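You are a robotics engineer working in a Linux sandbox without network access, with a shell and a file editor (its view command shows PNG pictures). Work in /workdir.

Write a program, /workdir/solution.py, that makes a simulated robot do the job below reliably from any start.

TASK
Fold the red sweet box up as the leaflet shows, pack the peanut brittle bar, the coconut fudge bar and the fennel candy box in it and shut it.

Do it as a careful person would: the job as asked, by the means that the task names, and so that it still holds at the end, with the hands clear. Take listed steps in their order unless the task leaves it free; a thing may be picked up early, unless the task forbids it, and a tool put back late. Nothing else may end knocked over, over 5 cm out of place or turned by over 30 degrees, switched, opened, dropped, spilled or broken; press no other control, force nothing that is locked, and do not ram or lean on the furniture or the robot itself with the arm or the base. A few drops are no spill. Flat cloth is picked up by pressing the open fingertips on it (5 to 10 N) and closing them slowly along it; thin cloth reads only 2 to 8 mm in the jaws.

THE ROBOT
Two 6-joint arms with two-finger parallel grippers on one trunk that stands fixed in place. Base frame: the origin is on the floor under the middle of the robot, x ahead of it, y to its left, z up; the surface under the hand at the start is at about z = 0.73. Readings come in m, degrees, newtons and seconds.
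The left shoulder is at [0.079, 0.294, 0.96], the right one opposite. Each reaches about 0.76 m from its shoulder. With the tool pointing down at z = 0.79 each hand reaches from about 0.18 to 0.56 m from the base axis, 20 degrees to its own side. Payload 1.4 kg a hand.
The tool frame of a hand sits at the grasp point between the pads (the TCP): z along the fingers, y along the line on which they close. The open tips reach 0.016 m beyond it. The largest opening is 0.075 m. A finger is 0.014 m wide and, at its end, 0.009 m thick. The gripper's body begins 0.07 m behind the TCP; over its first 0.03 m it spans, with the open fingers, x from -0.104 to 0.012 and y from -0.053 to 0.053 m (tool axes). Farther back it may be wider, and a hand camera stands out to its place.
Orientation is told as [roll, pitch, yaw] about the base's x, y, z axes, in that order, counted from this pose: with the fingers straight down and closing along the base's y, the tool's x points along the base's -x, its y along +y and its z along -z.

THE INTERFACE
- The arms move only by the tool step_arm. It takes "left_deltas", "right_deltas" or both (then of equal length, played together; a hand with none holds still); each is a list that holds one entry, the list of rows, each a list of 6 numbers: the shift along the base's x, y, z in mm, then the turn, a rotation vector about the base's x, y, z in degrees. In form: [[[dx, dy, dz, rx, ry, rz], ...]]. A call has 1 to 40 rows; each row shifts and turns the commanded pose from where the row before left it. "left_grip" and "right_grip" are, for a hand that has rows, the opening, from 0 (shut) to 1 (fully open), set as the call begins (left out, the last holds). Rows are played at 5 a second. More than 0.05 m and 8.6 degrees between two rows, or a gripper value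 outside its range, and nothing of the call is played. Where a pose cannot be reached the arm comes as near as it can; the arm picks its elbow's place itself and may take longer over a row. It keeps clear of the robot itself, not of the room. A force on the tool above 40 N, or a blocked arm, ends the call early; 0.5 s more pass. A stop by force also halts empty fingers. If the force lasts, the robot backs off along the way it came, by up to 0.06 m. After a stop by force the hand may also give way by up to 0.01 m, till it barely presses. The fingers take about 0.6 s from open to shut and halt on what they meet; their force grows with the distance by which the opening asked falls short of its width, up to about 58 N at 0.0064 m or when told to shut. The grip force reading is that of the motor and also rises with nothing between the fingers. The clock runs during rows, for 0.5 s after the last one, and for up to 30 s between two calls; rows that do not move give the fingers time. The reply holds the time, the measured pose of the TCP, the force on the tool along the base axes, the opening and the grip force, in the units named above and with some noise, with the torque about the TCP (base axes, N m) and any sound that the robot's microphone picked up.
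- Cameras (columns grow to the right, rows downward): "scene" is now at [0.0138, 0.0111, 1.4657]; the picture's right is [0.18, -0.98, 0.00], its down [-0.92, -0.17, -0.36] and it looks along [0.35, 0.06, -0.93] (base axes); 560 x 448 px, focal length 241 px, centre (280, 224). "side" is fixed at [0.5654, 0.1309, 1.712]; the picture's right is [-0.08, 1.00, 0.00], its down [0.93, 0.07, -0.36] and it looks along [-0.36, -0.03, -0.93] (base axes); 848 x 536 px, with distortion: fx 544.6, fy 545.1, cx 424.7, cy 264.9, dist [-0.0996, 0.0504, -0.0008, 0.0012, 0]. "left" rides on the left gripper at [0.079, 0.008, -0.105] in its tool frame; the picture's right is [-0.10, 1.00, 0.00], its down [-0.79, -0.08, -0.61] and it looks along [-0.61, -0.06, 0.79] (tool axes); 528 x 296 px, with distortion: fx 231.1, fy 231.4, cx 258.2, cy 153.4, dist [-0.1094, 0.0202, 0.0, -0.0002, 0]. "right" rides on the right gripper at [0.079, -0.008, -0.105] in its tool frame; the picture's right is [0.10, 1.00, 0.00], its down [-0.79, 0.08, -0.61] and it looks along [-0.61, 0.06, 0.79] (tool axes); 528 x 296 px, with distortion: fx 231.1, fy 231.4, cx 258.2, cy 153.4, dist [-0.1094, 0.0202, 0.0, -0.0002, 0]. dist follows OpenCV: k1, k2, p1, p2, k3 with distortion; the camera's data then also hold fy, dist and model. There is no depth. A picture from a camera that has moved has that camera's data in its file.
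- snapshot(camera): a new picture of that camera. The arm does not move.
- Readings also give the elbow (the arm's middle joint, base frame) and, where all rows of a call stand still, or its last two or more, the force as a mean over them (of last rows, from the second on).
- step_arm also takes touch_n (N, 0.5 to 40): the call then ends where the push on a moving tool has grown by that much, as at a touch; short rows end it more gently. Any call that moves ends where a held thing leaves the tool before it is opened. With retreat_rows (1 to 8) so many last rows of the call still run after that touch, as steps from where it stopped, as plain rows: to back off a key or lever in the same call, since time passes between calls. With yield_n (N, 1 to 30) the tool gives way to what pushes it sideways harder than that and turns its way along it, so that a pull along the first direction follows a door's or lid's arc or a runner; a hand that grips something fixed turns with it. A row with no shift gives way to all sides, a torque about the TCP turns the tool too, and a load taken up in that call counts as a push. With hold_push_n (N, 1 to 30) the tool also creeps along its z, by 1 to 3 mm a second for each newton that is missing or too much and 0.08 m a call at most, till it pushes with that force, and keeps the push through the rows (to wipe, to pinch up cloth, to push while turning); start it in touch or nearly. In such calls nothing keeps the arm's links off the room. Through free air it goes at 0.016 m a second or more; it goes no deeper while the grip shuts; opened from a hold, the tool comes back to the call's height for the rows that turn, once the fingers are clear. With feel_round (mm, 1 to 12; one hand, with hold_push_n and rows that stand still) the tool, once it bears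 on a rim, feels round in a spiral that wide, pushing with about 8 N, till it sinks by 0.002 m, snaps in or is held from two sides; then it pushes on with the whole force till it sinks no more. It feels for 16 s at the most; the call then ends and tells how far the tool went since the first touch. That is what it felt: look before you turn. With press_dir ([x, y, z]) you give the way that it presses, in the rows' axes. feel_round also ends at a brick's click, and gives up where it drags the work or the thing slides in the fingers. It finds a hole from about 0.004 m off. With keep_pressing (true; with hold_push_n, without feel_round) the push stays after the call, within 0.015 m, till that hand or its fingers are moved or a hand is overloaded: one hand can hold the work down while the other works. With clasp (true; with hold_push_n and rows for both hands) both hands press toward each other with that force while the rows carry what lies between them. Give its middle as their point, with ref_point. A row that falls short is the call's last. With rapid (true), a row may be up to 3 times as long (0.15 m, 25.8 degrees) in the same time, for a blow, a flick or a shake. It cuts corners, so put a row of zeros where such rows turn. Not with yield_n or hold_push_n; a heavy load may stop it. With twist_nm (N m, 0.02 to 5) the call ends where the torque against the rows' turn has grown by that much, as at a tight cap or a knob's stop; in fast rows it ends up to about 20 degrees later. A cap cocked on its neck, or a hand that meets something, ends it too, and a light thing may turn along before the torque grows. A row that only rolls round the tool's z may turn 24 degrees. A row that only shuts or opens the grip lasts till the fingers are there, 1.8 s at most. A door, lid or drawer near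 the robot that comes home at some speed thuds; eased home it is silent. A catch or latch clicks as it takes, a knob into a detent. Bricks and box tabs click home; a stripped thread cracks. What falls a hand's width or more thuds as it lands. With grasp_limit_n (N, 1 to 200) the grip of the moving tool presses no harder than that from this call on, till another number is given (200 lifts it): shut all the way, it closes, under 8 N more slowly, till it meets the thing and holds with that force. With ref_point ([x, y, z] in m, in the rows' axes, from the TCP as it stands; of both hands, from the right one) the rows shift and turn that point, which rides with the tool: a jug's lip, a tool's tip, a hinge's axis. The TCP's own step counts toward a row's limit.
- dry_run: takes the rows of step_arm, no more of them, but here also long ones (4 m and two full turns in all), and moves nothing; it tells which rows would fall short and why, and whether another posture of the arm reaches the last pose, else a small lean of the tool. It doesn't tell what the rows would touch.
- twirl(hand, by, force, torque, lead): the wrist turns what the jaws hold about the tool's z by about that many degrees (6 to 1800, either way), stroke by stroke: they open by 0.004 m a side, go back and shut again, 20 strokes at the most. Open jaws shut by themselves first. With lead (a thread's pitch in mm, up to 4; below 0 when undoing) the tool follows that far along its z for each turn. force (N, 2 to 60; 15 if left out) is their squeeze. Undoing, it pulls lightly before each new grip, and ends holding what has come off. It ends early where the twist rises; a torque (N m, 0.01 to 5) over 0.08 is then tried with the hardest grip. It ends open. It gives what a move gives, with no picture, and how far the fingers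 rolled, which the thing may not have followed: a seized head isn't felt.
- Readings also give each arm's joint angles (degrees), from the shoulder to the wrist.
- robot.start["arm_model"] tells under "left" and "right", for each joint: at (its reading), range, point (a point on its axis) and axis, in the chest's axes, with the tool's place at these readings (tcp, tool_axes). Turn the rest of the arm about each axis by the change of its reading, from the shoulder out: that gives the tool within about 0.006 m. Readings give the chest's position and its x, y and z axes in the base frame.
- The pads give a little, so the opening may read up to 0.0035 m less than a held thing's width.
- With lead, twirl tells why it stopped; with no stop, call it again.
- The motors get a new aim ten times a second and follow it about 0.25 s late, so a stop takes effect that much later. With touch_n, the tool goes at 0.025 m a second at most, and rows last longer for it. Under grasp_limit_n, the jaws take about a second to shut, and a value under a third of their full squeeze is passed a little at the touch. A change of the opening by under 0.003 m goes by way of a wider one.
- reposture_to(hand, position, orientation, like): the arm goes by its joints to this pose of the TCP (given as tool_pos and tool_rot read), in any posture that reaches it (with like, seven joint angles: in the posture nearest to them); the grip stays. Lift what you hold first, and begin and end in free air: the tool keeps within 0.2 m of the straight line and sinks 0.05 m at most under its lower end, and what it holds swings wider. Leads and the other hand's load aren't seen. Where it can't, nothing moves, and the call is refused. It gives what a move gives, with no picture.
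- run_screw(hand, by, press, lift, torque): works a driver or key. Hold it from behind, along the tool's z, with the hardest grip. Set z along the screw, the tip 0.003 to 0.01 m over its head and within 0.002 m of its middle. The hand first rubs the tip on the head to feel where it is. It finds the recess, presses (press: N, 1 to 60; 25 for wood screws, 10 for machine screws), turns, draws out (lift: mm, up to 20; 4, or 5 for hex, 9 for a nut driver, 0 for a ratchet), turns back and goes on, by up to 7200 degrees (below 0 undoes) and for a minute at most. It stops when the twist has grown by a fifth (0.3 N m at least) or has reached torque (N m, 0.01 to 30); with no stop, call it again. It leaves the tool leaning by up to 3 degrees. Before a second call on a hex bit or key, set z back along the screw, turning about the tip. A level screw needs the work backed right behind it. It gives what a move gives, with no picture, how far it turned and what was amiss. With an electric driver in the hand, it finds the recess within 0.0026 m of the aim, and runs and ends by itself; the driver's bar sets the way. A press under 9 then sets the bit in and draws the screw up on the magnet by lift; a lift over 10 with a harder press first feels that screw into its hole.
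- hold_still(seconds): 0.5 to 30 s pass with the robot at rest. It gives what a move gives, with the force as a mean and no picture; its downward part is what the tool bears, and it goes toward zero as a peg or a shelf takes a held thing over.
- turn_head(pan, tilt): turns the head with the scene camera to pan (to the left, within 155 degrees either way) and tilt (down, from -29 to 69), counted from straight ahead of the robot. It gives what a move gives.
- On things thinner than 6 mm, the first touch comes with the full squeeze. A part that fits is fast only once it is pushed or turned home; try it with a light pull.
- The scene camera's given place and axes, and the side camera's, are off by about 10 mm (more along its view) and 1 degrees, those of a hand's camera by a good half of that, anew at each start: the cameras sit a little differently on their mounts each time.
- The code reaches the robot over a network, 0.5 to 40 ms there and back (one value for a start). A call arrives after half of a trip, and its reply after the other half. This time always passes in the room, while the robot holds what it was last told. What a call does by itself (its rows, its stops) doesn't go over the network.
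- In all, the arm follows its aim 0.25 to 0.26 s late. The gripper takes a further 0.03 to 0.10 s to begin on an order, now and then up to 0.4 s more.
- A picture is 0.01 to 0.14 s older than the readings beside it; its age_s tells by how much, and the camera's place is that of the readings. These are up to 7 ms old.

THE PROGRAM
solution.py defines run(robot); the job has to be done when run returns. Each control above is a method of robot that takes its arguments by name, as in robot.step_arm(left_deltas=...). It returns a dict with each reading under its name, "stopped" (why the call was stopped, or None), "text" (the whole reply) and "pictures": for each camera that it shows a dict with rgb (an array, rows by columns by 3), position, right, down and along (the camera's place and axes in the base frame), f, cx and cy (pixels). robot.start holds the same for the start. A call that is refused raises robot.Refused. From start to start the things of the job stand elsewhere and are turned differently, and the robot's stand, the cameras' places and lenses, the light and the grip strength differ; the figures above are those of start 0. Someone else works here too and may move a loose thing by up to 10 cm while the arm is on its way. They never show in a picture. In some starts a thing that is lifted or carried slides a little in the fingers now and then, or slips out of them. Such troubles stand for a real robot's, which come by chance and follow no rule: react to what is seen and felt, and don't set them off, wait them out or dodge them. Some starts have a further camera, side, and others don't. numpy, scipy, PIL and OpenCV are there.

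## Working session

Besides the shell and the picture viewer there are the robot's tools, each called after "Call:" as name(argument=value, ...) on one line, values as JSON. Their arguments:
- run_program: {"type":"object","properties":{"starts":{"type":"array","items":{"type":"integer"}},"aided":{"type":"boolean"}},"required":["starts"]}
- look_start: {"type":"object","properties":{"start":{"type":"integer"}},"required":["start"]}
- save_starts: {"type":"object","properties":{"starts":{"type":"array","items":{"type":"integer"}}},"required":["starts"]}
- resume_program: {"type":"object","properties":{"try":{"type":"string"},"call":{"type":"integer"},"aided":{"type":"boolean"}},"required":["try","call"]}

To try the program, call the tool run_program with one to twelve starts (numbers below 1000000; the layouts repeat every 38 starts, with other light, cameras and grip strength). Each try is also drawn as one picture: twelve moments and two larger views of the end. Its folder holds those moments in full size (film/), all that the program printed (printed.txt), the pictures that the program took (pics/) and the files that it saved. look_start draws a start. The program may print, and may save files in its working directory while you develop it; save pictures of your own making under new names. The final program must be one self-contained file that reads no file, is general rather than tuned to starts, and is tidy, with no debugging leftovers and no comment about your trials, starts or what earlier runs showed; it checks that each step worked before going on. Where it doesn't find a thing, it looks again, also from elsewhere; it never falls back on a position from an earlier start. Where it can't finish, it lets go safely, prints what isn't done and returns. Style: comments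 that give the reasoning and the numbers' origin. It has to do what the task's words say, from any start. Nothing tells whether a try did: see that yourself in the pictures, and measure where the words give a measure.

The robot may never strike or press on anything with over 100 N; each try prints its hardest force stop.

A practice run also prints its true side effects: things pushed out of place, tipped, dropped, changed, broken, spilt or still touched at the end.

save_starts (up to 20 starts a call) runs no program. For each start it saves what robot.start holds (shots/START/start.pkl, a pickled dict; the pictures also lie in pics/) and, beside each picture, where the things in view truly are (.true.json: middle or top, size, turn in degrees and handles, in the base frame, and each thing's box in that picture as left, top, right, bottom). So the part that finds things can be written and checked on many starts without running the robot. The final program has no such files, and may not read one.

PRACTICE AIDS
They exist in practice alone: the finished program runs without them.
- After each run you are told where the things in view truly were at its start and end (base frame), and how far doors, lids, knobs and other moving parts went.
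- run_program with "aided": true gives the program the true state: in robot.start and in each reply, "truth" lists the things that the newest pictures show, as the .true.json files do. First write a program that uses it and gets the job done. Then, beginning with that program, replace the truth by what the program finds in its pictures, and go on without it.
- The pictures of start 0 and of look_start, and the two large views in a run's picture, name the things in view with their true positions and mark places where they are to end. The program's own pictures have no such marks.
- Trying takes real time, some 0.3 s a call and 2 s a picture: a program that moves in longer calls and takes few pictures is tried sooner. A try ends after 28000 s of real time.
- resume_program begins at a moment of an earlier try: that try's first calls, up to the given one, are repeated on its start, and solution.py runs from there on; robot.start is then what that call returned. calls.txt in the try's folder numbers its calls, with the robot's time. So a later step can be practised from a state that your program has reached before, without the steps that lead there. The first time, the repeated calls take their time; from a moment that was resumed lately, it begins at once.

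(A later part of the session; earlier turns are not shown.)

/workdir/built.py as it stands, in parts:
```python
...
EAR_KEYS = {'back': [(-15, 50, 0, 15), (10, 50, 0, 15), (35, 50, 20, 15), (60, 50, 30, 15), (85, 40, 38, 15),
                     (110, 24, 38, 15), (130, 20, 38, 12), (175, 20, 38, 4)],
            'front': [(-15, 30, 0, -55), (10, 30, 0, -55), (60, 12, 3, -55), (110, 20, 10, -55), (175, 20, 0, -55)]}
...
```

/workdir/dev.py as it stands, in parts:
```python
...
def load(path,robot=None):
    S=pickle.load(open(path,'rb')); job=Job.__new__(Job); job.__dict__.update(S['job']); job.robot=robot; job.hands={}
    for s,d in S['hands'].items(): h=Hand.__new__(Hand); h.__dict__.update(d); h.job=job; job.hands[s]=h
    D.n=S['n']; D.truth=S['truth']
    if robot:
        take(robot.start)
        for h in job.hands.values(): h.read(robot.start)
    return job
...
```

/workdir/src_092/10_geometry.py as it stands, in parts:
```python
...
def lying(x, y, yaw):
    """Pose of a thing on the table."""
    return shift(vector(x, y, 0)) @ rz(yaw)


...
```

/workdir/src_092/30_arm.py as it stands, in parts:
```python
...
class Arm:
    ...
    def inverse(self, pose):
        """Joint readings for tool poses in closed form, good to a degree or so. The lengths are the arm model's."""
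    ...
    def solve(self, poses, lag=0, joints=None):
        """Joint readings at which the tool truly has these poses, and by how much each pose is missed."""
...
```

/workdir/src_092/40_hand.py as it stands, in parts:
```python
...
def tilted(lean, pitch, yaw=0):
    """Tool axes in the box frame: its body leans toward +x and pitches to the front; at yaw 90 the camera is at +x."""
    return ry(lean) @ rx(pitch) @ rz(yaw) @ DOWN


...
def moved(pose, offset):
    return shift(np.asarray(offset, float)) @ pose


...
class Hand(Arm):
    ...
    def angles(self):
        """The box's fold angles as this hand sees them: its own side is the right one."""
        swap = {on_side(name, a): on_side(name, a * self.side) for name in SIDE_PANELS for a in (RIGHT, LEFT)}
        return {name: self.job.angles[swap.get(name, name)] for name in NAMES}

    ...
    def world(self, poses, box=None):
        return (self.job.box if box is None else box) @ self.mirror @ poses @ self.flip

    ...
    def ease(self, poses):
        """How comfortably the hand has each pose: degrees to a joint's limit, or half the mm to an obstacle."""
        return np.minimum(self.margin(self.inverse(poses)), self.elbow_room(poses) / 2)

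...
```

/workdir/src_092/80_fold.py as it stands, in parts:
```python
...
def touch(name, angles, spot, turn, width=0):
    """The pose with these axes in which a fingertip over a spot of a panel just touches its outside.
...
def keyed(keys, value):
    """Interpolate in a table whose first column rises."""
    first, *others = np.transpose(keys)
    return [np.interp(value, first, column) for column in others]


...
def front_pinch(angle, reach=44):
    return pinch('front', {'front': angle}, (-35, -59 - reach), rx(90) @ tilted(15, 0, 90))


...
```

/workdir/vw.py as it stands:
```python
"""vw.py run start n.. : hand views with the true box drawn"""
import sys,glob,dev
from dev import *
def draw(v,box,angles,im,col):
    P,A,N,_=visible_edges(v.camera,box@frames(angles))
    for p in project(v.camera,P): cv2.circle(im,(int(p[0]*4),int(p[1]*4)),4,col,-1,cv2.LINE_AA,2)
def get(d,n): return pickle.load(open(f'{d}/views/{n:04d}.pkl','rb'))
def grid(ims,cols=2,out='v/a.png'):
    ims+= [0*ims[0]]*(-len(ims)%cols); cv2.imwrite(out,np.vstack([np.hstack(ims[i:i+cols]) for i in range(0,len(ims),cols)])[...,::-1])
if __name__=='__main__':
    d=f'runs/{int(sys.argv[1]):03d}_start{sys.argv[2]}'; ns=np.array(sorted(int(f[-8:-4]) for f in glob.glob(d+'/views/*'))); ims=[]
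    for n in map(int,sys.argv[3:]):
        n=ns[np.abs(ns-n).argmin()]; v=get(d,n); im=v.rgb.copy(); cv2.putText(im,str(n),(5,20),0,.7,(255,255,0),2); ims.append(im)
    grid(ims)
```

```bash
cd /workdir; cat fake.py; cat ed.py; cat lg.py
```

```text
"""Kinematic smoke test: python3 fake.py survey_dir [x y dir]"""
import sys; sys.path.insert(0,'/workdir')
import built as B, pickle, glob, time, collections
from built import *
import dev
from dev import hook,D
D.verbose=False; dev.log=lambda *a:None; B.print=print; dev.save=lambda *a:None
np.set_printoptions(precision=0,suppress=True,linewidth=200)
job=dev.load(glob.glob(sys.argv[1]+'/st/*survey.pkl')[0]); G=job.box@inv(dev.true_box())
job.outcomes=[]; job.swept=FLOOR.fill(); job.moves=[]; job.clicks=0; job.done=[]; job.fresh=True; job.locked=[]; job.packed=[]
for n in SWEETS:
    if job.sweets[n] is None: job.sweets[n]=G@dev.true_sweet(n)
if len(sys.argv)>4: x,y,d=map(float,sys.argv[2:5]); job.box=lying(x,y,d-90)
v=pickle.load(open(sorted(glob.glob(sys.argv[1]+'/views/*.pkl'))[0],'rb'))
for h in job.hands.values(): h.blind=v.border|shadow(h.mount,*hand_parts(OPEN)[:3])
import t35
_,views=t35.get(sys.argv[1]); job.room.survey(views,job.tints,[put(G@dev.true_box(),o) for o in OUTLINES]+[put(p,footprint(n)) for n,p in job.sweets.items()])
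if '088' in sys.argv[1]:
    job.room.free=np.maximum(job.room.free,FLOOR.distance(~FLOOR.fill(vector([150,620,620,150],[-300,-300,480,480],0))) if 0 else -FLOOR.distance(FLOOR.fill(vector([0,560,560,0],[-300,-300,480,480],0)))); job.room.table=np.maximum(job.room.table,-FLOOR.distance(FLOOR.fill(vector([170,560,560,170],[-300,-300,480,480],0))))
class S: t=0; pics=0; worst=collections.defaultdict(lambda:np.full(6,99.))
def who():
    f=sys._getframe(2); names=[]
    while f: names.append(f.f_code.co_name); f=f.f_back
    return [n for n in names if n not in ('move','go','_','<lambda>','call','approach','bend','<module>','persist')]
def call(job,control,**k):
    if control=='hold_still': S.t+=k['seconds']
    if control=='step_arm':
        for h in job.hands.values():
            if h.name+'_deltas' in k:
                S.t+=.5+.2*len(k[h.name+'_deltas'][0]); h.joints=h.planned; h.reported=h.forward(h.joints)[0]; w=who()
                if h.name+'_grip' in k:
                    h.width=75*k[h.name+'_grip']
                    if h.width==0: h.width={'play':66,'shut_jaws':2.3,'hold':2.3,'transfer':42,'press_tabs':9}.get(w[0],0)
                c=h.clearances(h.joints[None],h.width)[0][0]; key=w[0]+' '+h.name[0]; S.worst[key]=(c[3]<-5 and print('        tight',key,put(h.aim,TIP),place_of(job.box)) or 0)+np.minimum(S.worst[key],np.r_[c,h.margin(h.joints)])
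    if who()[0]=='press_tabs': job.clicks=2*len(job.locked)+2
    return {'stopped':None,'text':'','heard':'click'}
Job.call=call
def snap(h): S.pics+=1; return None
Hand.snap=snap
class F: pass
def track(job,views): f=F(); f.box=job.box; f.angles=job.angles; f.sound=True; f.doubt=np.zeros(23); return f
Job.track=track
Job.spot=lambda job,name: job.look_at(job.sweets[name][:3,3],job.free_hands())
B.find_sweet=lambda *a:[]
@hook(Job,'expect')
def _(old,job,a,*b):
    if a.get('back')==13: a['back']=20
    if 92 in a.values(): a['back']=72
    old(job,a,*b)
def traced(name):
    f=getattr(B,name)
    def g(*a,**k):
        r=f(*a,**k)
        if name=='best_place': print('      place',r[0]+(0,0,90),[h.name for h in r[1]],rate(job,r[0][None],r[1],*a[2:]).round(1))
        if name=='shove': print('      shoved to',place_of(job.box)+(0,0,90))
        if name=='transfer': print('      moved',a[1],place_of(a[3]))
        return r
    setattr(B,name,g)
for n in ('best_place','shove','transfer'): traced(n)
import traceback
@hook(Job,'recover')
def _(old,job):
    print('   at',[f'{f.name}:{f.lineno}' for f in traceback.extract_tb(sys.exc_info()[2])][1:]); S.t+=0; S.bad=getattr(S,'bad',0)+1
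    if S.bad>1: sys.exit()
    old(job)
for what,*rest in stages(job):
    t=time.process_time(); ok=persist(job,*rest); print(what,ok,'sim',round(S.t),'pics',S.pics,'cpu',round(time.process_time()-t,1))
    if not ok: break
if '-w' in sys.argv:
    for k,v in S.worst.items(): print(k,v)
def sub(f,a,b):
    f=f if '.' in f else __import__('glob').glob(f'/workdir/src/{f}*')[0]
    s=open(f).read(); assert s.count(a)==1,(f,s.count(a),a); open(f,'w').write(s.replace(a,b))
"""lg.py run start [from [to]] : filtered log"""
import sys,re
run,start=sys.argv[1:3]; a=[int(x) for x in sys.argv[3:] if x.isdigit()]
for l in open(f'runs/{int(run):03d}_start{start}/log.txt'):
    m=re.match(r'(\d+) ',l); n=int(m.group(1)) if m else None
    l=re.sub(r'\[ +','[',re.sub(r' +',' ',l)).replace('. ',' ').replace('.]',']').replace('-0 ','0 ').replace('-0]','0]').replace(' F[0 0 0]','').replace(' t0','').replace(' | box',' |')
    if a:
        if n is not None and a[0]<=n<=(a[1] if len(a)>1 else 1e9): print(l[:200],end='' if len(l)<=200 else '\n')
    elif re.search('TROUBLE|LOOK|STAGE|NOTE|PLACE|DRY|Error',l): print(l[:200],end='' if len(l)<=200 else '\n')
```

```bash
cd /workdir; for s in 0 2 3 5 6 9 14 16 28 31; do echo "== $s"; grep -E "TROUBLE|NOTE" runs/092_start$s/log.txt | grep -v -E "heard|left the tool" | cut -c1-330; done
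```

```text
== 0
32 33s NOTE  {'right hand out of reach, approached as far as the arm can': "row 23 (row 23: the arm would meet the robot's body; short by 0.003 m and 2.0 degrees)"}
32 33s TROUBLE Trouble('the right hand fell short') ['counted:128', 'survey:1181', 'snap_from:694', 'travel:630', 'go:536']
80 86s NOTE  {'right hand out of reach, approached as far as the arm can': "row 36 (row 36: the arm would meet the robot's body; short by 0.016 m and 3.0 degrees)"}
80 86s TROUBLE Trouble('the right hand fell short') ['counted:128', 'survey:1181', 'snap_from:694', 'travel:630', 'go:536']
193 215s TROUBLE Blocked('the left hand finds no clear way') ['counted:128', 'fold_front:1924', 'lay_out:1635', 'shove:1617', 'make_way:1757', 'set_aside:1741', 'transfer:1687', 'travel:636']
213 229s TROUBLE Blocked('the left hand finds no clear way') ['counted:128', 'fold_front:1924', 'lay_out:1635', 'shove:1617', 'make_way:1757', 'set_aside:1741', 'transfer:1687', 'travel:636']
360 570s TROUBLE Trouble('neither hand can carry the box') ['counted:128', 'fold_back:1941', 'arrange:1545', 'bring:1534']
365 578s TROUBLE Trouble('neither hand can carry the box') ['counted:128', 'fold_back:1941', 'arrange:1545', 'bring:1534']
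== 2
348 647s TROUBLE Trouble('the left arm did not arrive') ['counted:128', 'fold_ear:1970', 'approach:665', 'travel:632']
576 1108s NOTE  {'right hand out of reach, approached as far as the arm can': "row 1 (row 1: the arm would meet the robot's body; short by 0.005 m and 1.0 degrees)"}
576 1108s TROUBLE Trouble('the right hand fell short') ['counted:128', 'fold_side:2135', 'crease_side:2030', 'play:1853', 'move:553', 'go:536']
579 1111s NOTE  {'right hand out of reach, approached as far as the arm can': "row 1 (row 1: the arm would meet the robot's body; short by 0.013 m and 1.0 degrees)"}
582 1114s NOTE  {'right hand out of reach, approached as far as the arm can': "row 1 (row 1: the arm would meet the robot's body; short by 0.015 m and 0.0 degrees)"}
588 1123s TROUBLE Trouble('the right arm did not arrive') ['look:1302', 'clear_way:682', 'park:678', 'travel:632']
614 1164s NOTE  {'right hand out of reach, approached as far as the arm can': "row 1 (row 1: the arm would meet the robot's body; short by 0.015 m and 3.0 degrees)"}
614 1164s TROUBLE Trouble('the right hand fell short') ['counted:128', 'fold_side:2135', 'crease_side:2030', 'play:1853', 'move:553', 'go:536']
617 1167s NOTE  {'right hand out of reach, approached as far as the arm can': "row 1 (row 1: the arm would meet the robot's body; short by 0.016 m and 1.0 degrees)"}
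620 1169s NOTE  {'right hand out of reach, approached as far as the arm can': "row 1 (row 1: the arm would meet the robot's body; short by 0.016 m and 0.0 degrees)"}
626 1179s TROUBLE Trouble('the right arm did not arrive') ['look:1302', 'clear_way:682', 'park:678', 'travel:632']
791 1476s NOTE  {'the left forearm leant on something, up to 5 N': ''}
825 1526s NOTE  {'the left forearm leant on something, up to 6 N': ''}
== 3
123 225s NOTE stopped in row 1 (right hand): the force on the tool passed its limit at 40 N (the readings are from after the stop); the commanded pose is now the measured one {'stopped in row 1 (right hand)': 'the force on the tool passed its limit at 40 N (the readings are from after the stop); the commanded pose is now the mea
123 225s TROUBLE Trouble('stopped in row 1 (right hand): the force on the tool passed its limit at 40 N (the readings are from after the stop); the commanded pose is now the measured one') ['counted:128', 'fold_front:1926', 'play:1859', 'move:553', 'go:543']
220 401s NOTE stopped in row 1 (right hand): the force on the tool passed its limit at 40 N (the readings are from after the stop); the commanded pose is now the measured one {'stopped in row 1 (right hand)': 'the force on the tool passed its limit at 40 N (the readings are from after the stop); the commanded pose is now the mea
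220 401s TROUBLE Trouble('stopped in row 1 (right hand): the force on the tool passed its limit at 40 N (the readings are from after the stop); the commanded pose is now the measured one') ['counted:128', 'fold_back:1942', 'play:1846', 'move:553', 'go:543']
233 417s TROUBLE Blocked('the left arm cannot reach') ['counted:128', 'fold_back:1941', 'arrange:1547', 'hold:1515', 'approach:665', 'travel:614']
238 424s TROUBLE Blocked('the left arm cannot reach') ['counted:128', 'fold_back:1941', 'arrange:1547', 'hold:1515', 'approach:665', 'travel:614']
243 431s TROUBLE Blocked('the left arm cannot reach') ['counted:128', 'fold_back:1941', 'arrange:1547', 'hold:1515', 'approach:665', 'travel:614']
248 437s TROUBLE Blocked('the left arm cannot reach') ['counted:128', 'fold_back:1941', 'arrange:1547', 'hold:1515', 'approach:665', 'travel:614']
== 5
172 294s TROUBLE Trouble('the right arm cannot reach') ['counted:128', 'fold_front:1931', 'overfold:1914', 'bend:1416', 'move:553', 'go:531', 'rows:400']
== 6
366 682s TROUBLE Trouble('the peanut brittle bar has moved') ['counted:128', 'fold_ear:1968', 'arrange:1544', 'make_way:1757', 'set_aside:1741', 'transfer:1691']
462 840s NOTE  {'left hand out of reach, approached as far as the arm can': 'row 9 (row 9: the arm would meet the other arm; short by 0.006 m and 2.0 degrees)'}
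462 840s TROUBLE Trouble('the left hand fell short') ['counted:128', 'fold_side:2135', 'crease_side:2030', 'play:1855', 'move:553', 'go:536']
465 843s NOTE  {'left hand out of reach, approached as far as the arm can': 'row 1 (row 1: the arm would meet the other arm; short by 0.018 m and 1.0 degrees)'}
468 846s NOTE  {'left hand out of reach, approached as far as the arm can': 'row 1 (row 1: the arm would meet the other arm; short by 0.021 m and 2.0 degrees)'}
469 847s NOTE  {'right hand out of reach, approached as far as the arm can': 'row 1 (row 1: the arm would meet the other arm; short by 0.023 m and 5.0 degrees)'}
475 855s TROUBLE Trouble('the left arm did not arrive') ['look:1302', 'clear_way:682', 'park:678', 'travel:632']
502 910s NOTE  {'left hand out of reach, approached as far as the arm can': "row 1 (row 1: the arm would meet the robot's body; short by 0.023 m and 4.0 degrees)"}
502 910s TROUBLE Trouble('the left hand fell short') ['counted:128', 'fold_side:2135', 'crease_side:2030', 'play:1853', 'move:553', 'go:536']
505 913s NOTE  {'left hand out of reach, approached as far as the arm can': "row 1 (row 1: the arm would meet the robot's body; short by 0.016 m and 0.0 degrees)"}
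508 916s NOTE  {'left hand out of reach, approached as far as the arm can': "row 1 (row 1: the arm would meet the robot's body; short by 0.015 m and 1.0 degrees)"}
514 925s TROUBLE Trouble('the left arm did not arrive') ['look:1302', 'clear_way:682', 'park:678', 'travel:632']
540 975s NOTE  {'left hand out of reach, approached as far as the arm can': "row 1 (row 1: the arm would meet the robot's body; short by 0.015 m and 3.0 degrees)"}
540 975s TROUBLE Trouble('the left hand fell short') ['counted:128', 'fold_side:2135', 'crease_side:2030', 'play:1853', 'move:553', 'go:536']
== 9
275 473s TROUBLE Trouble('the jaws missed the peanut brittle bar') ['counted:128', 'fold_back:1944', 'arrange:1544', 'make_way:1757', 'set_aside:1741', 'transfer:1698']
284 488s TROUBLE Blocked('the left arm cannot reach') ['counted:128', 'fold_back:1944', 'arrange:1545', 'bring:1535', 'hold:1515', 'approach:665', 'travel:614']
291 502s TROUBLE Blocked('the left arm cannot reach') ['counted:128', 'fold_back:1944', 'arrange:1545', 'bring:1535', 'hold:1515', 'approach:665', 'travel:614']
298 516s TROUBLE Blocked('the left arm cannot reach') ['counted:128', 'fold_back:1944', 'arrange:1545', 'bring:1535', 'hold:1515', 'approach:665', 'travel:614']
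== 14
385 714s NOTE  {'left hand out of reach, approached as far as the arm can': "row 1 (row 1: the arm would meet the robot's body; short by 0.012 m and 2.0 degrees)"}
385 714s TROUBLE Trouble('the left hand fell short') ['counted:128', 'fold_side:2135', 'crease_side:2030', 'play:1853', 'move:553', 'go:536']
388 717s NOTE  {'left hand out of reach, approached as far as the arm can': "row 1 (row 1: the arm would meet the robot's body; short by 0.013 m and 1.0 degrees)"}
391 720s NOTE  {'left hand out of reach, approached as far as the arm can': "row 1 (row 1: the arm would meet the robot's body; short by 0.018 m and 0.0 degrees)"}
397 728s TROUBLE Trouble('the left arm did not arrive') ['look:1302', 'clear_way:682', 'park:678', 'travel:632']
438 801s NOTE  {'left hand out of reach, approached as far as the arm can': "row 1 (row 1: the arm would meet the robot's body; short by 0.01 m and 2.0 degrees)"}
438 801s TROUBLE Trouble('the left hand fell short') ['counted:128', 'fold_side:2135', 'crease_side:2030', 'play:1853', 'move:553', 'go:536']
441 804s NOTE  {'left hand out of reach, approached as far as the arm can': "row 1 (row 1: the arm would meet the robot's body; short by 0.013 m and 1.0 degrees)"}
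444 806s NOTE  {'left hand out of reach, approached as far as the arm can': "row 1 (row 1: the arm would meet the robot's body; short by 0.015 m and 1.0 degrees)"}
450 815s TROUBLE Trouble('the left arm did not arrive') ['look:1302', 'clear_way:682', 'park:678', 'travel:632']
476 858s NOTE  {'left hand out of reach, approached as far as the arm can': "row 1 (row 1: the arm would meet the robot's body; short by 0.01 m and 2.0 degrees)"}
476 858s TROUBLE Trouble('the left hand fell short') ['counted:128', 'fold_side:2135', 'crease_side:2030', 'play:1853', 'move:553', 'go:536']
478 860s NOTE  {'left hand out of reach, approached as far as the arm can': "row 1 (row 1: the arm would meet the robot's body; short by 0.007 m and 1.0 degrees)"}
481 863s NOTE  {'left hand out of reach, approached as far as the arm can': "row 1 (row 1: the arm would meet the robot's body; short by 0.016 m and 1.0 degrees)"}
487 872s TROUBLE Trouble('the left arm did not arrive') ['look:1302', 'clear_way:682', 'park:678', 'travel:632']
== 16
95 146s TROUBLE Blocked('the left hand finds no clear way') ['counted:128', 'fold_front:1924', 'lay_out:1637', 'make_way:1757', 'set_aside:1741', 'transfer:1701', 'travel:636']
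119 179s TROUBLE Blocked('the left hand finds no clear way') ['counted:128', 'fold_front:1924', 'lay_out:1637', 'make_way:1757', 'set_aside:1741', 'transfer:1701', 'travel:636']
140 212s TROUBLE Blocked('the left hand finds no clear way') ['counted:128', 'fold_front:1924', 'lay_out:1637', 'make_way:1757', 'set_aside:1741', 'transfer:1701', 'travel:636']
161 240s TROUBLE Blocked('the left hand finds no clear way') ['counted:128', 'fold_front:1924', 'lay_out:1637', 'make_way:1757', 'set_aside:1741', 'transfer:1701', 'travel:636']
296 510s NOTE  {'the left forearm leant on something, up to 4 N': ''}
347 613s TROUBLE Trouble('the right arm cannot reach') ['counted:128', 'fold_ear:1972', 'move:553', 'go:531', 'rows:400']
600 1107s NOTE  {'right hand out of reach, approached as far as the arm can': 'row 8 (row 8: the arm would meet the other arm; short by 0.008 m and 0.0 degrees)'}
600 1107s TROUBLE Trouble('the right hand fell short') ['counted:128', 'fold_side:2135', 'crease_side:2027', 'arrange:1545', 'bring:1536', 'carry:1499', 'go:536']
== 28
159 259s TROUBLE Trouble('the box does not look as it should') ['look:1319']
191 365s TROUBLE Trouble('the box does not look as it should') ['look:1319']
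247 516s NOTE  {'the right forearm leant on something, up to 11 N': ''}
248 517s NOTE  {'the right forearm leant on something, up to 11 N': ''}
383 843s TROUBLE Trouble('the box does not look as it should') ['look:1319']
415 943s TROUBLE Trouble('the box does not look as it should') ['look:1319']
447 1055s TROUBLE Trouble('the box does not look as it should') ['look:1319']
481 1117s TROUBLE Blocked('the right hand finds no clear way') ['counted:128', 'fold_front:1924', 'lay_out:1635', 'shove:1620', 'travel:636']
== 31
200 412s TROUBLE Trouble('neither hand can carry the box') ['counted:128', 'fold_back:1941', 'arrange:1545', 'bring:1534']
205 422s TROUBLE Trouble('neither hand can carry the box') ['counted:128', 'fold_back:1941', 'arrange:1545', 'bring:1534']
219 447s TROUBLE Trouble('neither hand can carry the box') ['counted:128', 'fold_back:1941', 'arrange:1545', 'bring:1534']
224 458s TROUBLE Trouble('neither hand can carry the box') ['counted:128', 'fold_back:1941', 'arrange:1545', 'bring:1534']
229 464s TROUBLE Trouble('neither hand can carry the box') ['counted:128', 'fold_back:1941', 'arrange:1545', 'bring:1534']
234 470s TROUBLE Trouble('neither hand can carry the box') ['counted:128', 'fold_back:1941', 'arrange:1545', 'bring:1534']
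```

```bash
cd /workdir; python3 lg.py 92 3 114 126; echo; python3 lg.py 92 3 210 222; echo; python3 lg.py 92 2 340 352; echo;  python3 lg.py 92 16 336 350; echo; python3 lg.py 92 5 160 175; ls runs/092_start16/st runs/092_start5/st runs/092_start2/st | tr '\n' ' '
```

```text
114 212s travel:630 r [17 -91 35] err[-1 1 0][0 0 0] w74.6 |[0.4 0.1 -0.1]
115 214s play:1842 r [18 -92 6] err[1 0 -1][0 0 0] w74.6 |[0.4 0.1 -0.1]
116 215s play:1843 r [27 -129 1] err[1 -1 1][0 0 0] F[0 0 -0.5] w74.5 |[0.4 0.1 -0.1]
117 216s play:1844 r [28 -124 1] err[2 -1 1][0 0 1] F[0 0.5 -0.5] w74.6 |[0.4 0.1 -0.1]
118 217s play:1845 r [21 -78 1] err[0 -2 -1][-1 -1 0] F[0 0 -14] w74.5 |[0.4 0.1 -0.1]
119 218s play:1846 r [22 -78 1] err[0 -2 -1][-1 -1 0] F[0 0 -14] w72.7 |[0.4 0.1 -0.1]
120 220s play:1853 r [20 -44 1] err[2 -1 -2][-1 -1 0] F[0 0 -18] w70.5 |[0.4 0.1 -0.1]
121 222s play:1855 r [18 -39 -9] err[0 9 -12][0 0 0] F[0 0 -18] w50.4 front=10 |[0.5 -1.3 0.1]
123 225s NOTE stopped in row 1 (right hand): the force on the tool passed its limit at 40 N (the readings are from after the stop); the commanded pose is now the measured one {'stopped in row 1 (right
123 225s PRINT trouble: stopped in row 1 (right hand): the force on the tool passed its limit at 40 N (the readings are from after the stop); the commanded pose is now the measured one
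123 225s TROUBLE Trouble('stopped in row 1 (right hand): the force on the tool passed its limit at 40 N (the readings are from after the stop); the commanded pose is now the measured one') ['counted:1
124 226s retreat:657 r [21 -61 10] err[0 1 0][0 0 0] w0.0 |[3 -7.6 0.1]
125 227s retreat:658 r [21 -69 18] err[0 -7 9][-2 -1 -1] w25.7 |[3 -7.6 0.1]
126 229s retreat:662 r [35 -25 52] err[1 2 -6][1 0 0] w26.1 |[3.6 -5.4 0.2]

211 390s travel:630 r [139 -29 113] err[1 3 -2][0 0 0] w74.9 |[-1 -0.7 0.1]
212 390s LOOK 2v 369 0.96 0.001 cpu0.3 [420.8 -167.9 -36.7] err [0.4 1.4 -0.1] {} 
212 390s TRY fold_back() 2
212 390s PLACE [421.7 -169.1 -36.8] ['right', 'left'] [12]
213 393s arrange:1548 l [49 -58 43] err[-1 -1 -3][0 0 0] F[0 0 -8] w2.6 |[-0.4 -1.4 0.1]
215 396s travel:630 r [106 89 33] err[1 2 -2][0 0 0] w74.9 |[-0.4 -1.4 0.2]
216 398s play:1842 r [106 89 5] err[1 2 -1][0 0 0] w74.9 back=9 wing=-2 |[-0.4 -1.4 0.2]
217 398s play:1843 r [118 124 1] err[1 2 1][0 0 0] F[0 0 -0.5] w74.9 |[-0.4 -1.4 0.2]
218 399s play:1844 r [118 123 0] err[1 5 0][1 0 0] F[0 -0.5 -0.5] w74.9 |[-0.4 -1.4 0.2]
219 400s play:1845 r [109 77 1] err[1 6 -1][1 0 0] F[0 0 -14] w74.4 |[-0.4 -1.4 0.1]
220 401s NOTE stopped in row 1 (right hand): the force on the tool passed its limit at 40 N (the readings are from after the stop); the commanded pose is now the measured one {'stopped in row 1 (right
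220 401s PRINT trouble: stopped in row 1 (right hand): the force on the tool passed its limit at 40 N (the readings are from after the stop); the commanded pose is now the measured one
220 401s TROUBLE Trouble('stopped in row 1 (right hand): the force on the tool passed its limit at 40 N (the readings are from after the stop); the commanded pose is now the measured one') ['counted:1
221 402s retreat:657 r [106 85 2] err[0 0 0][0 0 0] w71.7 |[-0.4 -1.4 0.2]
222 403s retreat:658 r [106 87 2] err[1 2 0][0 0 0] w74.7 |[-0.4 -1.4 0.1]

340 629s hold:1517 r [51 -61 45] err[1 -2 -1][-1 0 0] w33.9 |[-1.4 0.3 -0.4]
341 630s shut_jaws:1421 r [51 -60 44] err[1 -1 -2][0 0 0] w2.2 front=90 |[-1.3 -0.7 -0.6]
342 631s bend:1416 r [51 -61 45] err[1 -2 -1][0 0 0] F[0 0 -2] w2.2 |[-1.3 -0.7 -0.3]
343 632s arrange:1548 r [52 -60 44] err[2 -1 -1][0 0 0] F[0 0 -8] w2.2 |[-0.2 -1.6 -0.3]
345 638s travel:630 l [77 63 202] err[-3 0 -3][0 0 -1] w74.9 |[-0.2 -1.6 -0.7]
346 638s LOOK 1v 220 0.89 0.004 cpu1.2 [383.7 -81 -8.2] err [2.9 -1.4 0.5] {'front ear': 5, 'back ear': -4} 
348 647s travel:630 l [166 104 33] err[0 0 -5][-2 -1 0] w0.0 |[-2.9 1.4 -0.1]
348 647s PRINT trouble: the left arm did not arrive
348 647s TROUBLE Trouble('the left arm did not arrive') ['counted:128', 'fold_ear:1970', 'approach:665', 'travel:632']
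350 648s retreat:657 r [49 -56 47] err[1 0 1][0 0 0] w2.2 front=88 |[-5.1 3.2 -0.3] t1
351 650s retreat:658 r [46 -54 47] err[-1 2 2][0 0 0] w26.8 |[-5.1 3.2 -0.1]
352 651s retreat:662 r [83 -56 100] err[0 0 4][0 0 0] w26.8 |[-5.1 3.2 -0.1]

336 589s travel:630 r [539 -151 214] err[0 2 -1][0 0 0] w74.8 |[-0.5 -0.3 -0.3]
338 596s travel:630 l [81 -60 86] err[-1 0 -2][0 0 0] w34.5 |[-0.5 -0.3 -0.3]
339 598s hold:1517 l [50 -60 44] err[0 0 -2][0 0 0] w34.5 |[-0.5 -0.3 0.1]
340 599s shut_jaws:1421 l [49 -60 44] err[-1 -1 -1][0 0 0] w2.3 |[-0.5 -0.3 0.1]
341 600s bend:1416 l [49 -58 47] err[-1 1 1][0 0 0] F[0 0 -2] w2.3 front=88 |[-1.5 0.7 -0.1] t1
342 600s arrange:1548 l [52 -58 44] err[2 1 -2][0 -1 0] F[0 0 -8] w2.3 front=90 |[-2.5 -0.3 -0.1]
344 606s travel:630 r [135 8 200] err[0 1 -3][0 0 0] w74.8 |[-2.5 -0.3 -0.3]
345 606s LOOK 1v 220 0.92 0.001 cpu0.1 [438 203.5 0.1] err [0.6 0.7 0.1] {} 
347 613s travel:630 r [167 99 47] err[0 0 -2][0 0 0] w0.0 |[-0.6 -0.7 0.2]
347 613s PRINT trouble: the right arm cannot reach
347 613s TROUBLE Trouble('the right arm cannot reach') ['counted:128', 'fold_ear:1972', 'move:553', 'go:531', 'rows:400']
349 615s retreat:657 l [50 -61 44] err[2 -1 -1][0 0 0] w2.3 |[-0.6 -0.7 0.2]
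350 616s retreat:658 l [48 -60 46] err[0 -1 1][0 0 0] w26.7 back=84 |[-0.6 -0.7 -0.1]

161 271s travel:630 r [91 10 60] err[-2 -3 -1][0 0 0] w74.9 |[-0.6 -2.7 0 ]
162 271s LOOK 2v 432 0.91 0.002 cpu0.3 [541.9 -176 -62.2] err [1 -0.7 0.3] {} 
162 271s TRY fold_front() 8
162 271s PLACE [495 -140 -72] ['right'] [12]
164 282s travel:630 r [-26 -126 50] err[1 -2 -1][0 0 0] w50.0 |[-1 0.7 -0.3]
165 283s scoop:1875 r [-35 -100 25] err[0 1 -2][0 0 0] w50.0 |[-1 0.7 -0.3]
166 285s scoop:1876 r [-36 -97 30] err[-1 -7 -3][-1 0 0] w18.2 front=22 back=2 base=3 |[-2.2 4.7 -0.8] t3
167 286s shut_jaws:1421 r [-38 -89 36] err[-3 1 3][1 0 0] w2.2 front=42 |[-3.9 5.7 -0.8] t2
168 289s bend:1416 r [-39 -56 49] err[-4 3 4][1 0 0] F[0 0 -5] w2.3 front=88 back=0 base=0 |[-4.8 6.2 -1.1]
169 290s overfold:1911 r [-38 -55 48] err[-3 4 3][1 0 -1] F[0 0 -3] w2.3 |[-4.8 6.2 -1.1]
170 291s carry:1499 r [-21 -90 48] err[0 15 2][4 0 1] F[0 0 -3] w2.3 front=85 |[17.6 -32.1 -9.5]
171 292s carry:1503 r [-36 -61 48] err[-1 -2 3][1 0 0] F[0 0 -3] w2.3 front=88 |[-5.8 1.7 -0.1]
172 294s bend:1416 r [-37 -36 42] err[-2 -1 0][0 1 0] F[0 0 -5] w2.2 front=119 |[-6.8 2 0.3]
172 294s PRINT trouble: the right arm cannot reach
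172 294s TROUBLE Trouble('the right arm cannot reach') ['counted:128', 'fold_front:1931', 'overfold:1914', 'bend:1416', 'move:553', 'go:531', 'rows:400']
173 295s retreat:657 r [-37 -36 42] err[-2 -1 0][0 0 0] w2.2 |[-6.8 2 0.1] t1
174 296s retreat:658 r [-34 -38 43] err[1 -2 0][0 -1 0] w26.3 front=76 |[-2.6 35.5 -1.1]
175 298s retreat:662 r [-21 -12 99] err[1 -1 -1][0 0 0] w26.2 front=61 |[-1.3 36.1 -0.6]
runs/092_start16/st: 0082.pkl 0082survey.pkl 0106.pkl 0127.pkl 0148.pkl 0169.pkl 0186.pkl 0204.pkl 0225.pkl 0267.pkl 0286.pkl 0319.pkl 0360.pkl 0409.pkl 0427.pkl 0465.pkl 0484.pkl 0508.pkl 0536.pkl 0566.pkl 0599.pkl  runs/092_start2/st: 0080.pkl 0080survey.pkl 0092.pkl 0106.pkl 0115.pkl 0132.pkl 0150.pkl 0171.pkl 0213.pkl 0232.pkl 0265.pkl 0293.pkl 0311.pkl 0358.pkl 0384.pkl 0437.pkl 0456.pkl 0484.pkl 0518.pkl 0547.pkl 0595.pkl 0633.pkl 0662.pkl 0690.pkl 0706.pkl 0734.pkl 0761.pkl 0800.pkl 0835.pkl 0875.pkl 0909.pkl 0930.pkl  runs/092_start5/st: 0089.pkl 0089survey.pkl 0100.pkl 0109.pkl 0118.pkl 0127.pkl 0136.pkl 0145.pkl 0162.pkl 0183.pkl 0223.pkl 0265.pkl 0284.pkl 0379.pkl 0405.pkl 0424.pkl 0455.pkl 0473.pkl 0492.pkl 0520.pkl 0541.pkl 0571.pkl 0603.pkl 0622.pkl 0650.pkl 0677.pkl 0707.pkl 0724.pkl 0751.pkl 0773.pkl 0795.pkl 0837.pkl 0875.pkl 0899.pkl 0920.pkl 
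```

```bash
cd /workdir; cat > t60.py <<'E'
import dev; from dev import *
job=load('runs/092_start16/st/0319.pkl'); job.box=lying(438,203.5,-89.9); job.angles|={'front':90,'back':88}
h=job.hands[1]; print(h.low,h.high,h.errors)
def pose_at(angle,wall='back'):
    name=wall+' ear'; end=1
    return touch(name, {wall: job.angles[wall], name: angle}, (137, 75 * end), tilted(*keyed(EAR_KEYS[wall], angle)))
for p in [moved(pose_at(-25), (45, 0, 35))]+[pose_at(a) for a in (-25,-15,10,35,60,85,110,152)]:
    w=h.world(p); j,m=h.solve(w); print(h.inverse(w),j,m,h.ease(w))
job=load('runs/092_start5/st/0162.pkl'); job.box=lying(495,-140,-162); h=job.hands[1]; print(h.errors)
for a in (90,120,130,140,150,155):
    w=h.world(front_pinch(a,47)); j,m=h.solve(w); print(h.inverse(w),j,m,h.ease(w))
job=load('runs/092_start2/st/0311.pkl'); job.box=lying(383.7,-81,-98.2); h=job.hands[-1]; print(h.errors)
for p in [moved(pose_at(-25), (45, 0, 35))]+[pose_at(a) for a in (-25,-15,10,35,60,85,110,152)]:
    w=h.world(p); j,m=h.solve(w); print(h.inverse(w),j,m,h.ease(w))
E
OMP_NUM_THREADS=1 python3 t60.py; python3 lg.py 92 16 319 336 | grep -E "PLACE|TRY|LOOK"; python3 lg.py 92 16 360 410 | grep -E "PLACE|TRY|LOOK|fold_ear"
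```

```text
[-148.  -88.    2.  -88.    2. -118.] [173. 118. 175.  88. 178. 118.] [ 0.3  0.2  0.1  1.5  1.   1.3  2.8  0.5  0.8  0.1 -0.6  0.1  1.8 -0.1 -0.1  0.2  0.2  0. ]
[21.  73.9 43.  38.1 43.4 14.8] [20.8 74.5 41.7 38.2 42.8 15.1] 0.0013161973141075022 14.531833326135647
[25.3 86.2 26.2 38.7 45.2 20.2] [25.1 87.7 23.2 39.6 44.6 20.6] 0.00900197767259396 1.2198966343615503
[25.1 79.7 39.7 31.9 45.2 20. ] [24.9 80.3 38.3 31.9 44.5 20.4] 0.0015467630969556076 14.701896214418305
[25.6 71.3 57.  22.6 45.4 20.6] [25.4 71.7 56.1 22.4 44.7 20.9] 0.0016242233766019514 28.918121337890625
[ 30.2  54.5  97.  -20.7  62.4  35.3] [ 29.9  54.7  96.5 -21.3  61.8  35.6] 0.0854247315692548 48.96665954589844
[ 35.5  51.3 108.6 -36.6  74.7  41.1] [ 35.2  51.5 108.4 -37.3  74.2  41.4] 0.08495028143744998 51.385000240527255
[ 43.5  49.1 107.6 -31.2  92.4  40. ] [ 43.2  49.1 107.4 -31.9  91.9  40.2] 0.08020473270826849 56.80445990417789
[ 49.2  52.2  90.1  -5.9 104.   35.7] [ 48.9  52.1  89.9  -6.4 103.5  35.8] 0.07542122134149924 61.20706911778308
[ 50.2  60.2  72.5   6.5 106.6  41.7] [ 50.   60.   72.3   6.  106.2  41.8] 0.08094254085465558 47.544679042833764
[ -0.1  -0.1   0.2  -6.6  -0.3  -3.  -13.8  -3.5   2.8   0.   -0.7  -0.    1.3   0.2   0.5  -0.1   0.2  -0.1]
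[26.6 60.1 56.6 54.9 92.4 11.2] [26.6 60.4 55.9 55.1 92.3 11.3] 0.04418401885327276 31.62593917168188
[13.4 61.6 61.  49.1 60.1  6.3] [13.5 62.  60.4 49.3 59.9  6.6] 0.028872502409121387 35.991838453695
[ 9.7 65.8 58.3 49.8 49.6  4.8] [ 9.7 66.1 57.6 50.  49.3  5.1] 0.034745618364255444 33.25133895253128
[ 6.6 71.7 53.1 52.1 39.3  3. ] [ 6.6 72.  52.4 52.3 39.   3.4] 0.04919008696166851 28.062972141415365
[ 4.  79.7 44.3 56.8 29.3  0.9] [ 4.  80.1 43.5 57.  29.   1.4] 0.0013938795149827613 19.310165937785207
[ 3.  85.  37.4 60.9 24.4 -0.5] [ 3.  85.5 36.4 61.2 24.1  0. ] 0.0014908345266387288 12.403183926354508
[ 0.1  0.1 -0.6 -4.2 -2.9  1.2 -7.   1.3  1.1  0.2 -0.6 -0.   1.3 -0.3  0.1  0.  -0.1  0.1]
[ 11.4  75.5  41.9  63.3  43.1 -11.1] [ 11.4  76.4  39.9  64.5  42.5 -10.9] 0.0014508249514725588 16.94792143646844
[16.3 78.7 43.8 52.5 43.6 -3.6] [16.3 79.4 42.  53.5 43.  -3.4] 0.001006218624206027 13.047592163085938
[15.6 74.9 51.  49.9 43.5 -4.6] [15.6 75.4 49.5 50.7 42.9 -4.4] 0.0007334902227497873 17.0
[15.1 66.9 65.6 43.8 43.4 -5.4] [15.1 67.3 64.5 44.5 42.8 -5.2] 0.0006534793886578393 31.0
[ 16.6  47.3 109.5  -8.4  51.5  15.8] [ 16.5  47.5 108.9  -8.4  50.9  16.2] 0.0011789907098082265 49.5185592632979
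[ 20.3  42.4 125.3 -31.5  60.1  25.4] [ 20.2  42.4 124.9 -31.6  59.5  25.8] 0.07472197540486927 49.71640511355358
[ 29.4  37.  131.4 -35.3  78.6  26.3] [ 29.3  37.  131.1 -35.4  78.   26.8] 0.07265001190852634 43.58245769461709
[ 38.6  35.  122.6 -16.9  95.   21.8] [ 38.5  34.9 122.3 -16.9  94.5  22.2] 0.06817847127280759 46.02400169693511
[ 41.8  40.8 111.6  -9.6  99.7  28.8] [ 41.6  40.6 111.3  -9.5  99.1  29.1] 0.0012131224732223978 51.58635790054932
319 556s LOOK 2v 514 0.96 0.000 cpu0.9 [451.2 106.5 19.1] err [1.5 -1.6 -0.1] {} 
319 556s TRY fold_ear(1,back) 1
319 556s PLACE [435 200 0] ['right', 'left'] [8.4]
334 582s LOOK 1v 222 0.94 0.002 cpu0.3 [438 201.5 0.1] err [0.5 0.3 0.3] {} 
360 630s LOOK 2v 456 0.94 0.000 cpu0.6 [438 203.5 0.1] err [0.6 1 0.2] {} 
360 630s TRY fold_ear(1,back) 2
360 630s PLACE [420 200 0] ['right', 'left'] [5]
375 656s LOOK 1v 171 0.84 0.017 UNSOUND cpu5.2 [429 198.4 0.1] err [0.1 0.4 -0.3] {} 
378 664s LOOK 2v 407 0.90 0.018 UNSOUND cpu6.3 [429 198.4 0.1] err [-0.2 1.1 -0.3] {} 
381 673s LOOK 3v 662 0.92 0.012 cpu0.8 [429 198.4 0.1] err [-0.4 0.8 -0.3] {} 
392 698s LOOK 1v 201 0.92 0.003 cpu0.1 [429 198.4 0.1] err [-0.7 0.5 -0.4] {} 
395 709s fold_ear:1972 r [124 96 7] err[3 -4 -6][-1 0 0] w0.0 |[0.7 -0.5 -0.1]
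396 710s fold_ear:1975 r [138 63 15] err[0 -4 -2][-1 0 0] F[-0.2 -1.6 0 ] w0.0 backear=8 |[0.7 -0.5 -0.1]
397 711s fold_ear:1975 r [132 36 18] err[-1 -2 -3][0 0 0] F[-1.1 -1.2 0 ] w0.0 backear=43 |[0.7 -0.5 -0.1] t1
398 712s fold_ear:1975 r [108 19 23] err[-1 2 1][1 0 0] F[-1.6 -0.3 0 ] w0.0 back=82 backear=81 |[0.7 -0.5 -0.1]
399 714s fold_ear:1975 r [78 21 26] err[0 6 3][1 1 -1] F[-1.4 0.7 0 ] w0.0 backear=123 |[0.7 -0.5 -0.1]
400 715s fold_ear:1975 r [52 38 26] err[0 6 5][1 0 -1] F[-0.8 1.4 0 ] w0.0 back=70 backear=155 |[0.7 -0.5 -0.1]
402 720s fold_ear:1977 r [85 12 21] err[2 -1 -2][0 0 0] w0.0 backear=108 |[0.7 -0.5 -0.1]
403 723s fold_ear:1978 r [177 22 51] err[0 1 -1][0 0 0] w0.0 backear=90 |[0.7 -0.5 -0.1]
409 730s LOOK 2v 422 0.91 0.001 cpu0.4 [429 198.4 -0.3] err [1.1 1.9 -0.2] {} 
409 730s STAGE fold_ear(1,front)
409 730s TRY fold_ear(1,front) 1
409 730s PLACE [430.9 197.3 -0.5] ['right', 'left'] [7.6]
```

```bash
cd /workdir; python3 lg.py 92 28 | cut -c1-170 | head -70; cat lk.py | head -30
```

```text
0 0s STAGE survey()
40 43s DRY right hand would fall short: row 22, 23, 24, 25, 26, 27, 28, 29, 30 (row 22: the arm would meet the robot's body; short by 0.004 m and 5.0 degrees; no
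41 43s DRY right hand would fall short: row 31 (row 31: the arm would meet the robot's body; short by 0.006 m and 5.0 degrees; no clear posture reaches the last 
42 43s DRY right hand would fall short: row 21, 22, 23, 24, 25, 26, 27, 28, 29, 30 (row 21: the arm would meet the robot's body; short by 0.004 m and 5.0 degrees
43 43s DRY right hand would fall short: row 22, 23, 24, 25, 26, 27, 28, 29, 30 (row 22: the arm would meet the robot's body; short by 0.005 m and 5.0 degrees; no
44 43s DRY right hand would fall short: row 31 (row 31: the arm would meet the robot's body; short by 0.005 m and 3.0 degrees; no clear posture reaches the last 
45 43s DRY right hand would fall short: row 30 (row 30: the arm would meet the robot's body; short by 0.003 m and 3.0 degrees; no clear posture reaches the last 
46 43s DRY right hand would fall short: row 30 (row 30: the arm would meet the robot's body; short by 0.004 m and 4.0 degrees; no clear posture reaches the last 
47 43s DRY right hand would fall short: row 30 (row 30: the arm would meet the robot's body; short by 0.003 m and 3.0 degrees; no clear posture reaches the last 
48 43s DRY right hand would fall short: row 22, 23, 24, 25, 26, 27, 28, 29, 30 (row 22: the arm would meet the robot's body; short by 0.005 m and 4.0 degrees; no
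49 43s DRY right hand would fall short: row 30 (row 30: the arm would meet the robot's body; short by 0.005 m and 4.0 degrees; no clear posture reaches the last 
50 43s DRY right hand would fall short: row 30 (row 30: the arm would meet the robot's body; short by 0.004 m and 5.0 degrees; no clear posture reaches the last 
51 43s DRY right hand would fall short: row 31 (row 31: the arm would meet the robot's body; short by 0.005 m and 3.0 degrees; no clear posture reaches the last 
59 59s DRY right hand would fall short: row 14, 15 (row 14: the arm would meet the robot's body; short by 0.008 m and 5.0 degrees; no clear posture reaches the l
60 59s DRY right hand would fall short: row 16 (row 16: the arm would meet the robot's body; short by 0.012 m and 6.0 degrees; no clear posture reaches the last 
61 59s DRY right hand would fall short: row 16 (row 16: the arm would meet the robot's body; short by 0.011 m and 7.0 degrees; no clear posture reaches the last 
62 59s DRY right hand would fall short: row 17 (row 17: the arm would meet the robot's body; short by 0.009 m and 7.0 degrees; no clear posture reaches the last 
63 59s DRY right hand would fall short: row 16 (row 16: the arm would meet the robot's body; short by 0.012 m and 7.0 degrees; no clear posture reaches the last 
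64 59s DRY right hand would fall short: row 16 (row 16: the arm would meet the robot's body; short by 0.009 m and 5.0 degrees; no clear posture reaches the last 
65 59s DRY right hand would fall short: row 20, 21 (row 20: the arm would meet the robot's body; short by 0.006 m and 4.0 degrees; no clear posture reaches the l
66 59s DRY right hand would fall short: row 15, 16 (row 15: the arm would meet the robot's body; short by 0.004 m and 2.0 degrees; no clear posture reaches the l
67 59s DRY right hand would fall short: row 22 (row 22: the arm would meet the robot's body; short by 0.012 m and 3.0 degrees; no clear posture reaches the last 
68 59s DRY right hand would fall short: row 15, 16, 17, 18 (row 15: the arm would meet the robot's body; short by 0.01 m and 4.0 degrees; no clear posture reache
69 59s DRY right hand would fall short: row 16 (row 16: the arm would meet the robot's body; short by 0.011 m and 8.0 degrees; no clear posture reaches the last 
70 59s DRY right hand would fall short: row 33, 34 (row 33: the arm would meet the robot's body; short by 0.004 m and 1.0 degrees; no clear posture reaches the l
88 88s DRY left hand would fall short: row 16, 17, 18 (row 16: the arm would meet the other arm; short by 0.018 m and 5.0 degrees; no clear posture reaches the l
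89 88s DRY left hand would fall short: row 16, 17, 18 (row 16: the arm would meet the other arm; short by 0.007 m and 2.0 degrees; no clear posture reaches the l
90 88s DRY left hand would fall short: row 16, 17, 18 (row 16: the arm would meet the other arm; short by 0.013 m and 4.0 degrees; no clear posture reaches the l
91 88s DRY left hand would fall short: row 17, 18 (row 17: the arm would meet the other arm; short by 0.011 m and 3.0 degrees; no clear posture reaches the last 
92 88s DRY left hand would fall short: row 16, 17, 18 (row 16: the arm would meet the other arm; short by 0.022 m and 6.0 degrees; no clear posture reaches the l
93 88s DRY left hand would fall short: row 15, 16, 17, 18 (row 15: the arm would meet the other arm; short by 0.012 m and 4.0 degrees; no clear posture reaches t
94 88s DRY left hand would fall short: row 17, 18 (row 17: the arm would meet the other arm; short by 0.016 m and 4.0 degrees; no clear posture reaches the last 
95 88s DRY left hand would fall short: row 25, 30 (row 25: the arm would meet the robot's body; short by 0.015 m and 4.0 degrees; no clear posture reaches the la
96 88s DRY left hand would fall short: row 17, 18 (row 17: the arm would meet the other arm; short by 0.011 m and 2.0 degrees; no clear posture reaches the last 
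97 88s DRY left hand would fall short: row 28, 29, 36, 37 (row 28: the arm would meet the robot's body; short by 0.023 m and 6.0 degrees; no clear posture reache
98 88s DRY left hand would fall short: row 19 (row 19: the arm would meet the other arm; short by 0.02 m and 4.0 degrees; no clear posture reaches the last pose 
99 88s DRY left hand would fall short: row 22, 23, 24, 25, 30, 31, 32, 33, 34, 36 (row 22: the arm would meet the robot's body; short by 0.027 m and 5.0 degrees;
109 111s STAGE fold_front()
120 140s LOOK 1v 161 0.90 0.007 cpu2.5 [303.9 -181.9 253.9] err [-0.4 -1.3 0 ] {} 
123 148s LOOK 2v 304 0.87 0.007 cpu3.9 [303.9 -181.9 253.9] err [0.3 -0.7 0 ] {} 
132 168s LOOK 1v 12 0.08 0.101 UNSOUND cpu2.7 [304.8 -170.9 255.5] err [-58.3 18.9 -25.3] {} 
135 173s LOOK 2v 221 0.82 0.226 UNSOUND cpu2.6 [304.8 -170.9 255.5] err [0.5 -1 0 ] {} 
138 180s LOOK 3v 368 0.73 0.202 UNSOUND cpu3.1 [304.8 -170.9 255.5] err [0 -0.8 0 ] {} 
141 188s LOOK 3v 441 0.78 0.093 UNSOUND cpu3.2 [304.8 -170.9 255.5] err [0.3 -0.8 0.1] {} 
144 197s LOOK 4v 581 0.73 0.076 UNSOUND cpu9.5 [304.8 -170.9 255.5] err [0.2 -0.6 0.1] {} 
147 212s LOOK 3v 459 0.72 0.037 UNSOUND cpu8.1 [304.8 -170.9 255.5] err [-0.3 -1.4 0.1] {} 
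150 225s LOOK 4v 627 0.74 0.024 UNSOUND cpu12.2 [304.8 -170.9 255.5] err [-0.5 -1.5 0 ] {} 
153 242s LOOK 3v 389 0.70 0.038 UNSOUND cpu7.2 [304.8 -170.9 255.5] err [-0.8 -1.8 0.1] {} 
156 253s LOOK 4v 568 0.75 0.025 UNSOUND cpu3.8 [304.8 -170.9 255.5] err [-0.4 -1.8 0.1] {} 
159 259s LOOK 3v 451 0.80 0.030 UNSOUND cpu4.2 [304.8 -170.9 255.5] err [-0.4 -1.6 0.2] {} 
159 259s TROUBLE Trouble('the box does not look as it should') ['look:1319']
164 269s LOOK 1v 129 0.63 0.045 UNSOUND cpu3.2 [304.8 -170.9 255.5] err [0.5 -1.5 -0.1] {} 
167 277s LOOK 2v 296 0.70 0.040 UNSOUND cpu4.8 [304.8 -170.9 255.5] err [0 -1.6 -0.1] {} 
170 286s LOOK 3v 490 0.75 0.034 UNSOUND cpu7.8 [304.8 -170.9 255.5] err [0.3 -1.3 -0.1] {} 
173 298s LOOK 3v 490 0.78 0.028 UNSOUND cpu1.6 [304.8 -170.9 255.5] err [-0.5 -1.1 0 ] {} 
176 304s LOOK 4v 685 0.81 0.020 UNSOUND cpu3.8 [304.8 -170.9 255.5] err [-0.4 -0.7 -0.1] {} 
179 310s LOOK 3v 427 0.84 0.017 UNSOUND cpu6.9 [304.8 -170.9 255.5] err [-0.3 -0.7 0 ] {} 
182 321s LOOK 4v 554 0.76 0.019 UNSOUND cpu12.5 [304.8 -170.9 255.5] err [-0.2 -0.6 -0.1] {} 
185 337s LOOK 3v 369 0.70 0.052 UNSOUND cpu7.8 [304.8 -170.9 255.5] err [0.1 -0.9 0 ] {} 
188 348s LOOK 4v 557 0.75 0.035 UNSOUND cpu11.6 [304.8 -170.9 255.5] err [0.2 -0.9 0 ] {} 
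191 365s LOOK 3v 435 0.76 0.033 UNSOUND cpu3.3 [304.8 -170.9 255.5] err [-0.5 -1 -0.1] {} 
191 365s TROUBLE Trouble('the box does not look as it should') ['look:1319']
196 375s LOOK 1v 147 0.64 0.030 UNSOUND cpu1.6 [304.8 -170.9 255.5] err [-0.4 -0.5 -0.1] {} 
199 381s LOOK 2v 334 0.75 0.024 UNSOUND cpu4.7 [304.8 -170.9 255.5] err [0 -1.9 0.4] {} 
202 391s LOOK 3v 476 0.68 0.025 UNSOUND cpu4.6 [304.8 -170.9 255.5] err [-0.1 -1.7 0.3] {} 
205 402s LOOK 3v 456 0.70 0.032 UNSOUND cpu5.6 [304.8 -170.9 255.5] err [0.1 -1.8 0.2] {} 
208 410s LOOK 4v 603 0.74 0.020 UNSOUND cpu7.3 [304.8 -170.9 255.5] err [-0.1 -1.7 0.2] {} 
211 420s LOOK 3v 363 0.76 0.020 UNSOUND cpu3.9 [304.8 -170.9 255.5] err [-0.7 -1.6 0.1] {} 
214 428s LOOK 4v 549 0.79 0.016 UNSOUND cpu1.8 [304.8 -170.9 255.5] err [-0.7 -1.5 0.1] {} 
217 433s LOOK 3v 443 0.82 0.011 cpu0.2 [304.8 -170.9 255.5] err [-0.6 -0.7 0 ] {} 
"""lk.py run start n.. : looks with true box (green) drawn"""
import sys,glob,dev
from dev import *
from vw import draw,get,grid
def getlook(d,n):
    L=pickle.load(open(f'{d}/looks/{n:04d}.pkl','rb')); L['V']=[get(d,k) for k in L['views']]; return L
def truth(L):
    T={k:t for k,t in L['truth'].items() if t['n']>=L['views'][0]-1 or k=='red sweet box'}
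    return L['G']@true_box(T),true_angles(T),T['red sweet box']['tilt']
if __name__=='__main__':
    ims=[]
    for a in sys.argv[2:]:
        s,n=a.split(':'); d=f'runs/{int(sys.argv[1]):03d}_start{s}'; L=getlook(d,int(n)); b,ang,t=truth(L); print(a,t,{k:round(v) for k,v in ang.items()})
        for v in L['V'][-2:]:
            im=v.rgb.copy(); draw(v,b,{**L['angles'],**ang},im,(0,255,0)); cv2.putText(im,a,(5,20),0,.7,(255,255,0),2); ims.append(im)
    grid(ims)
```

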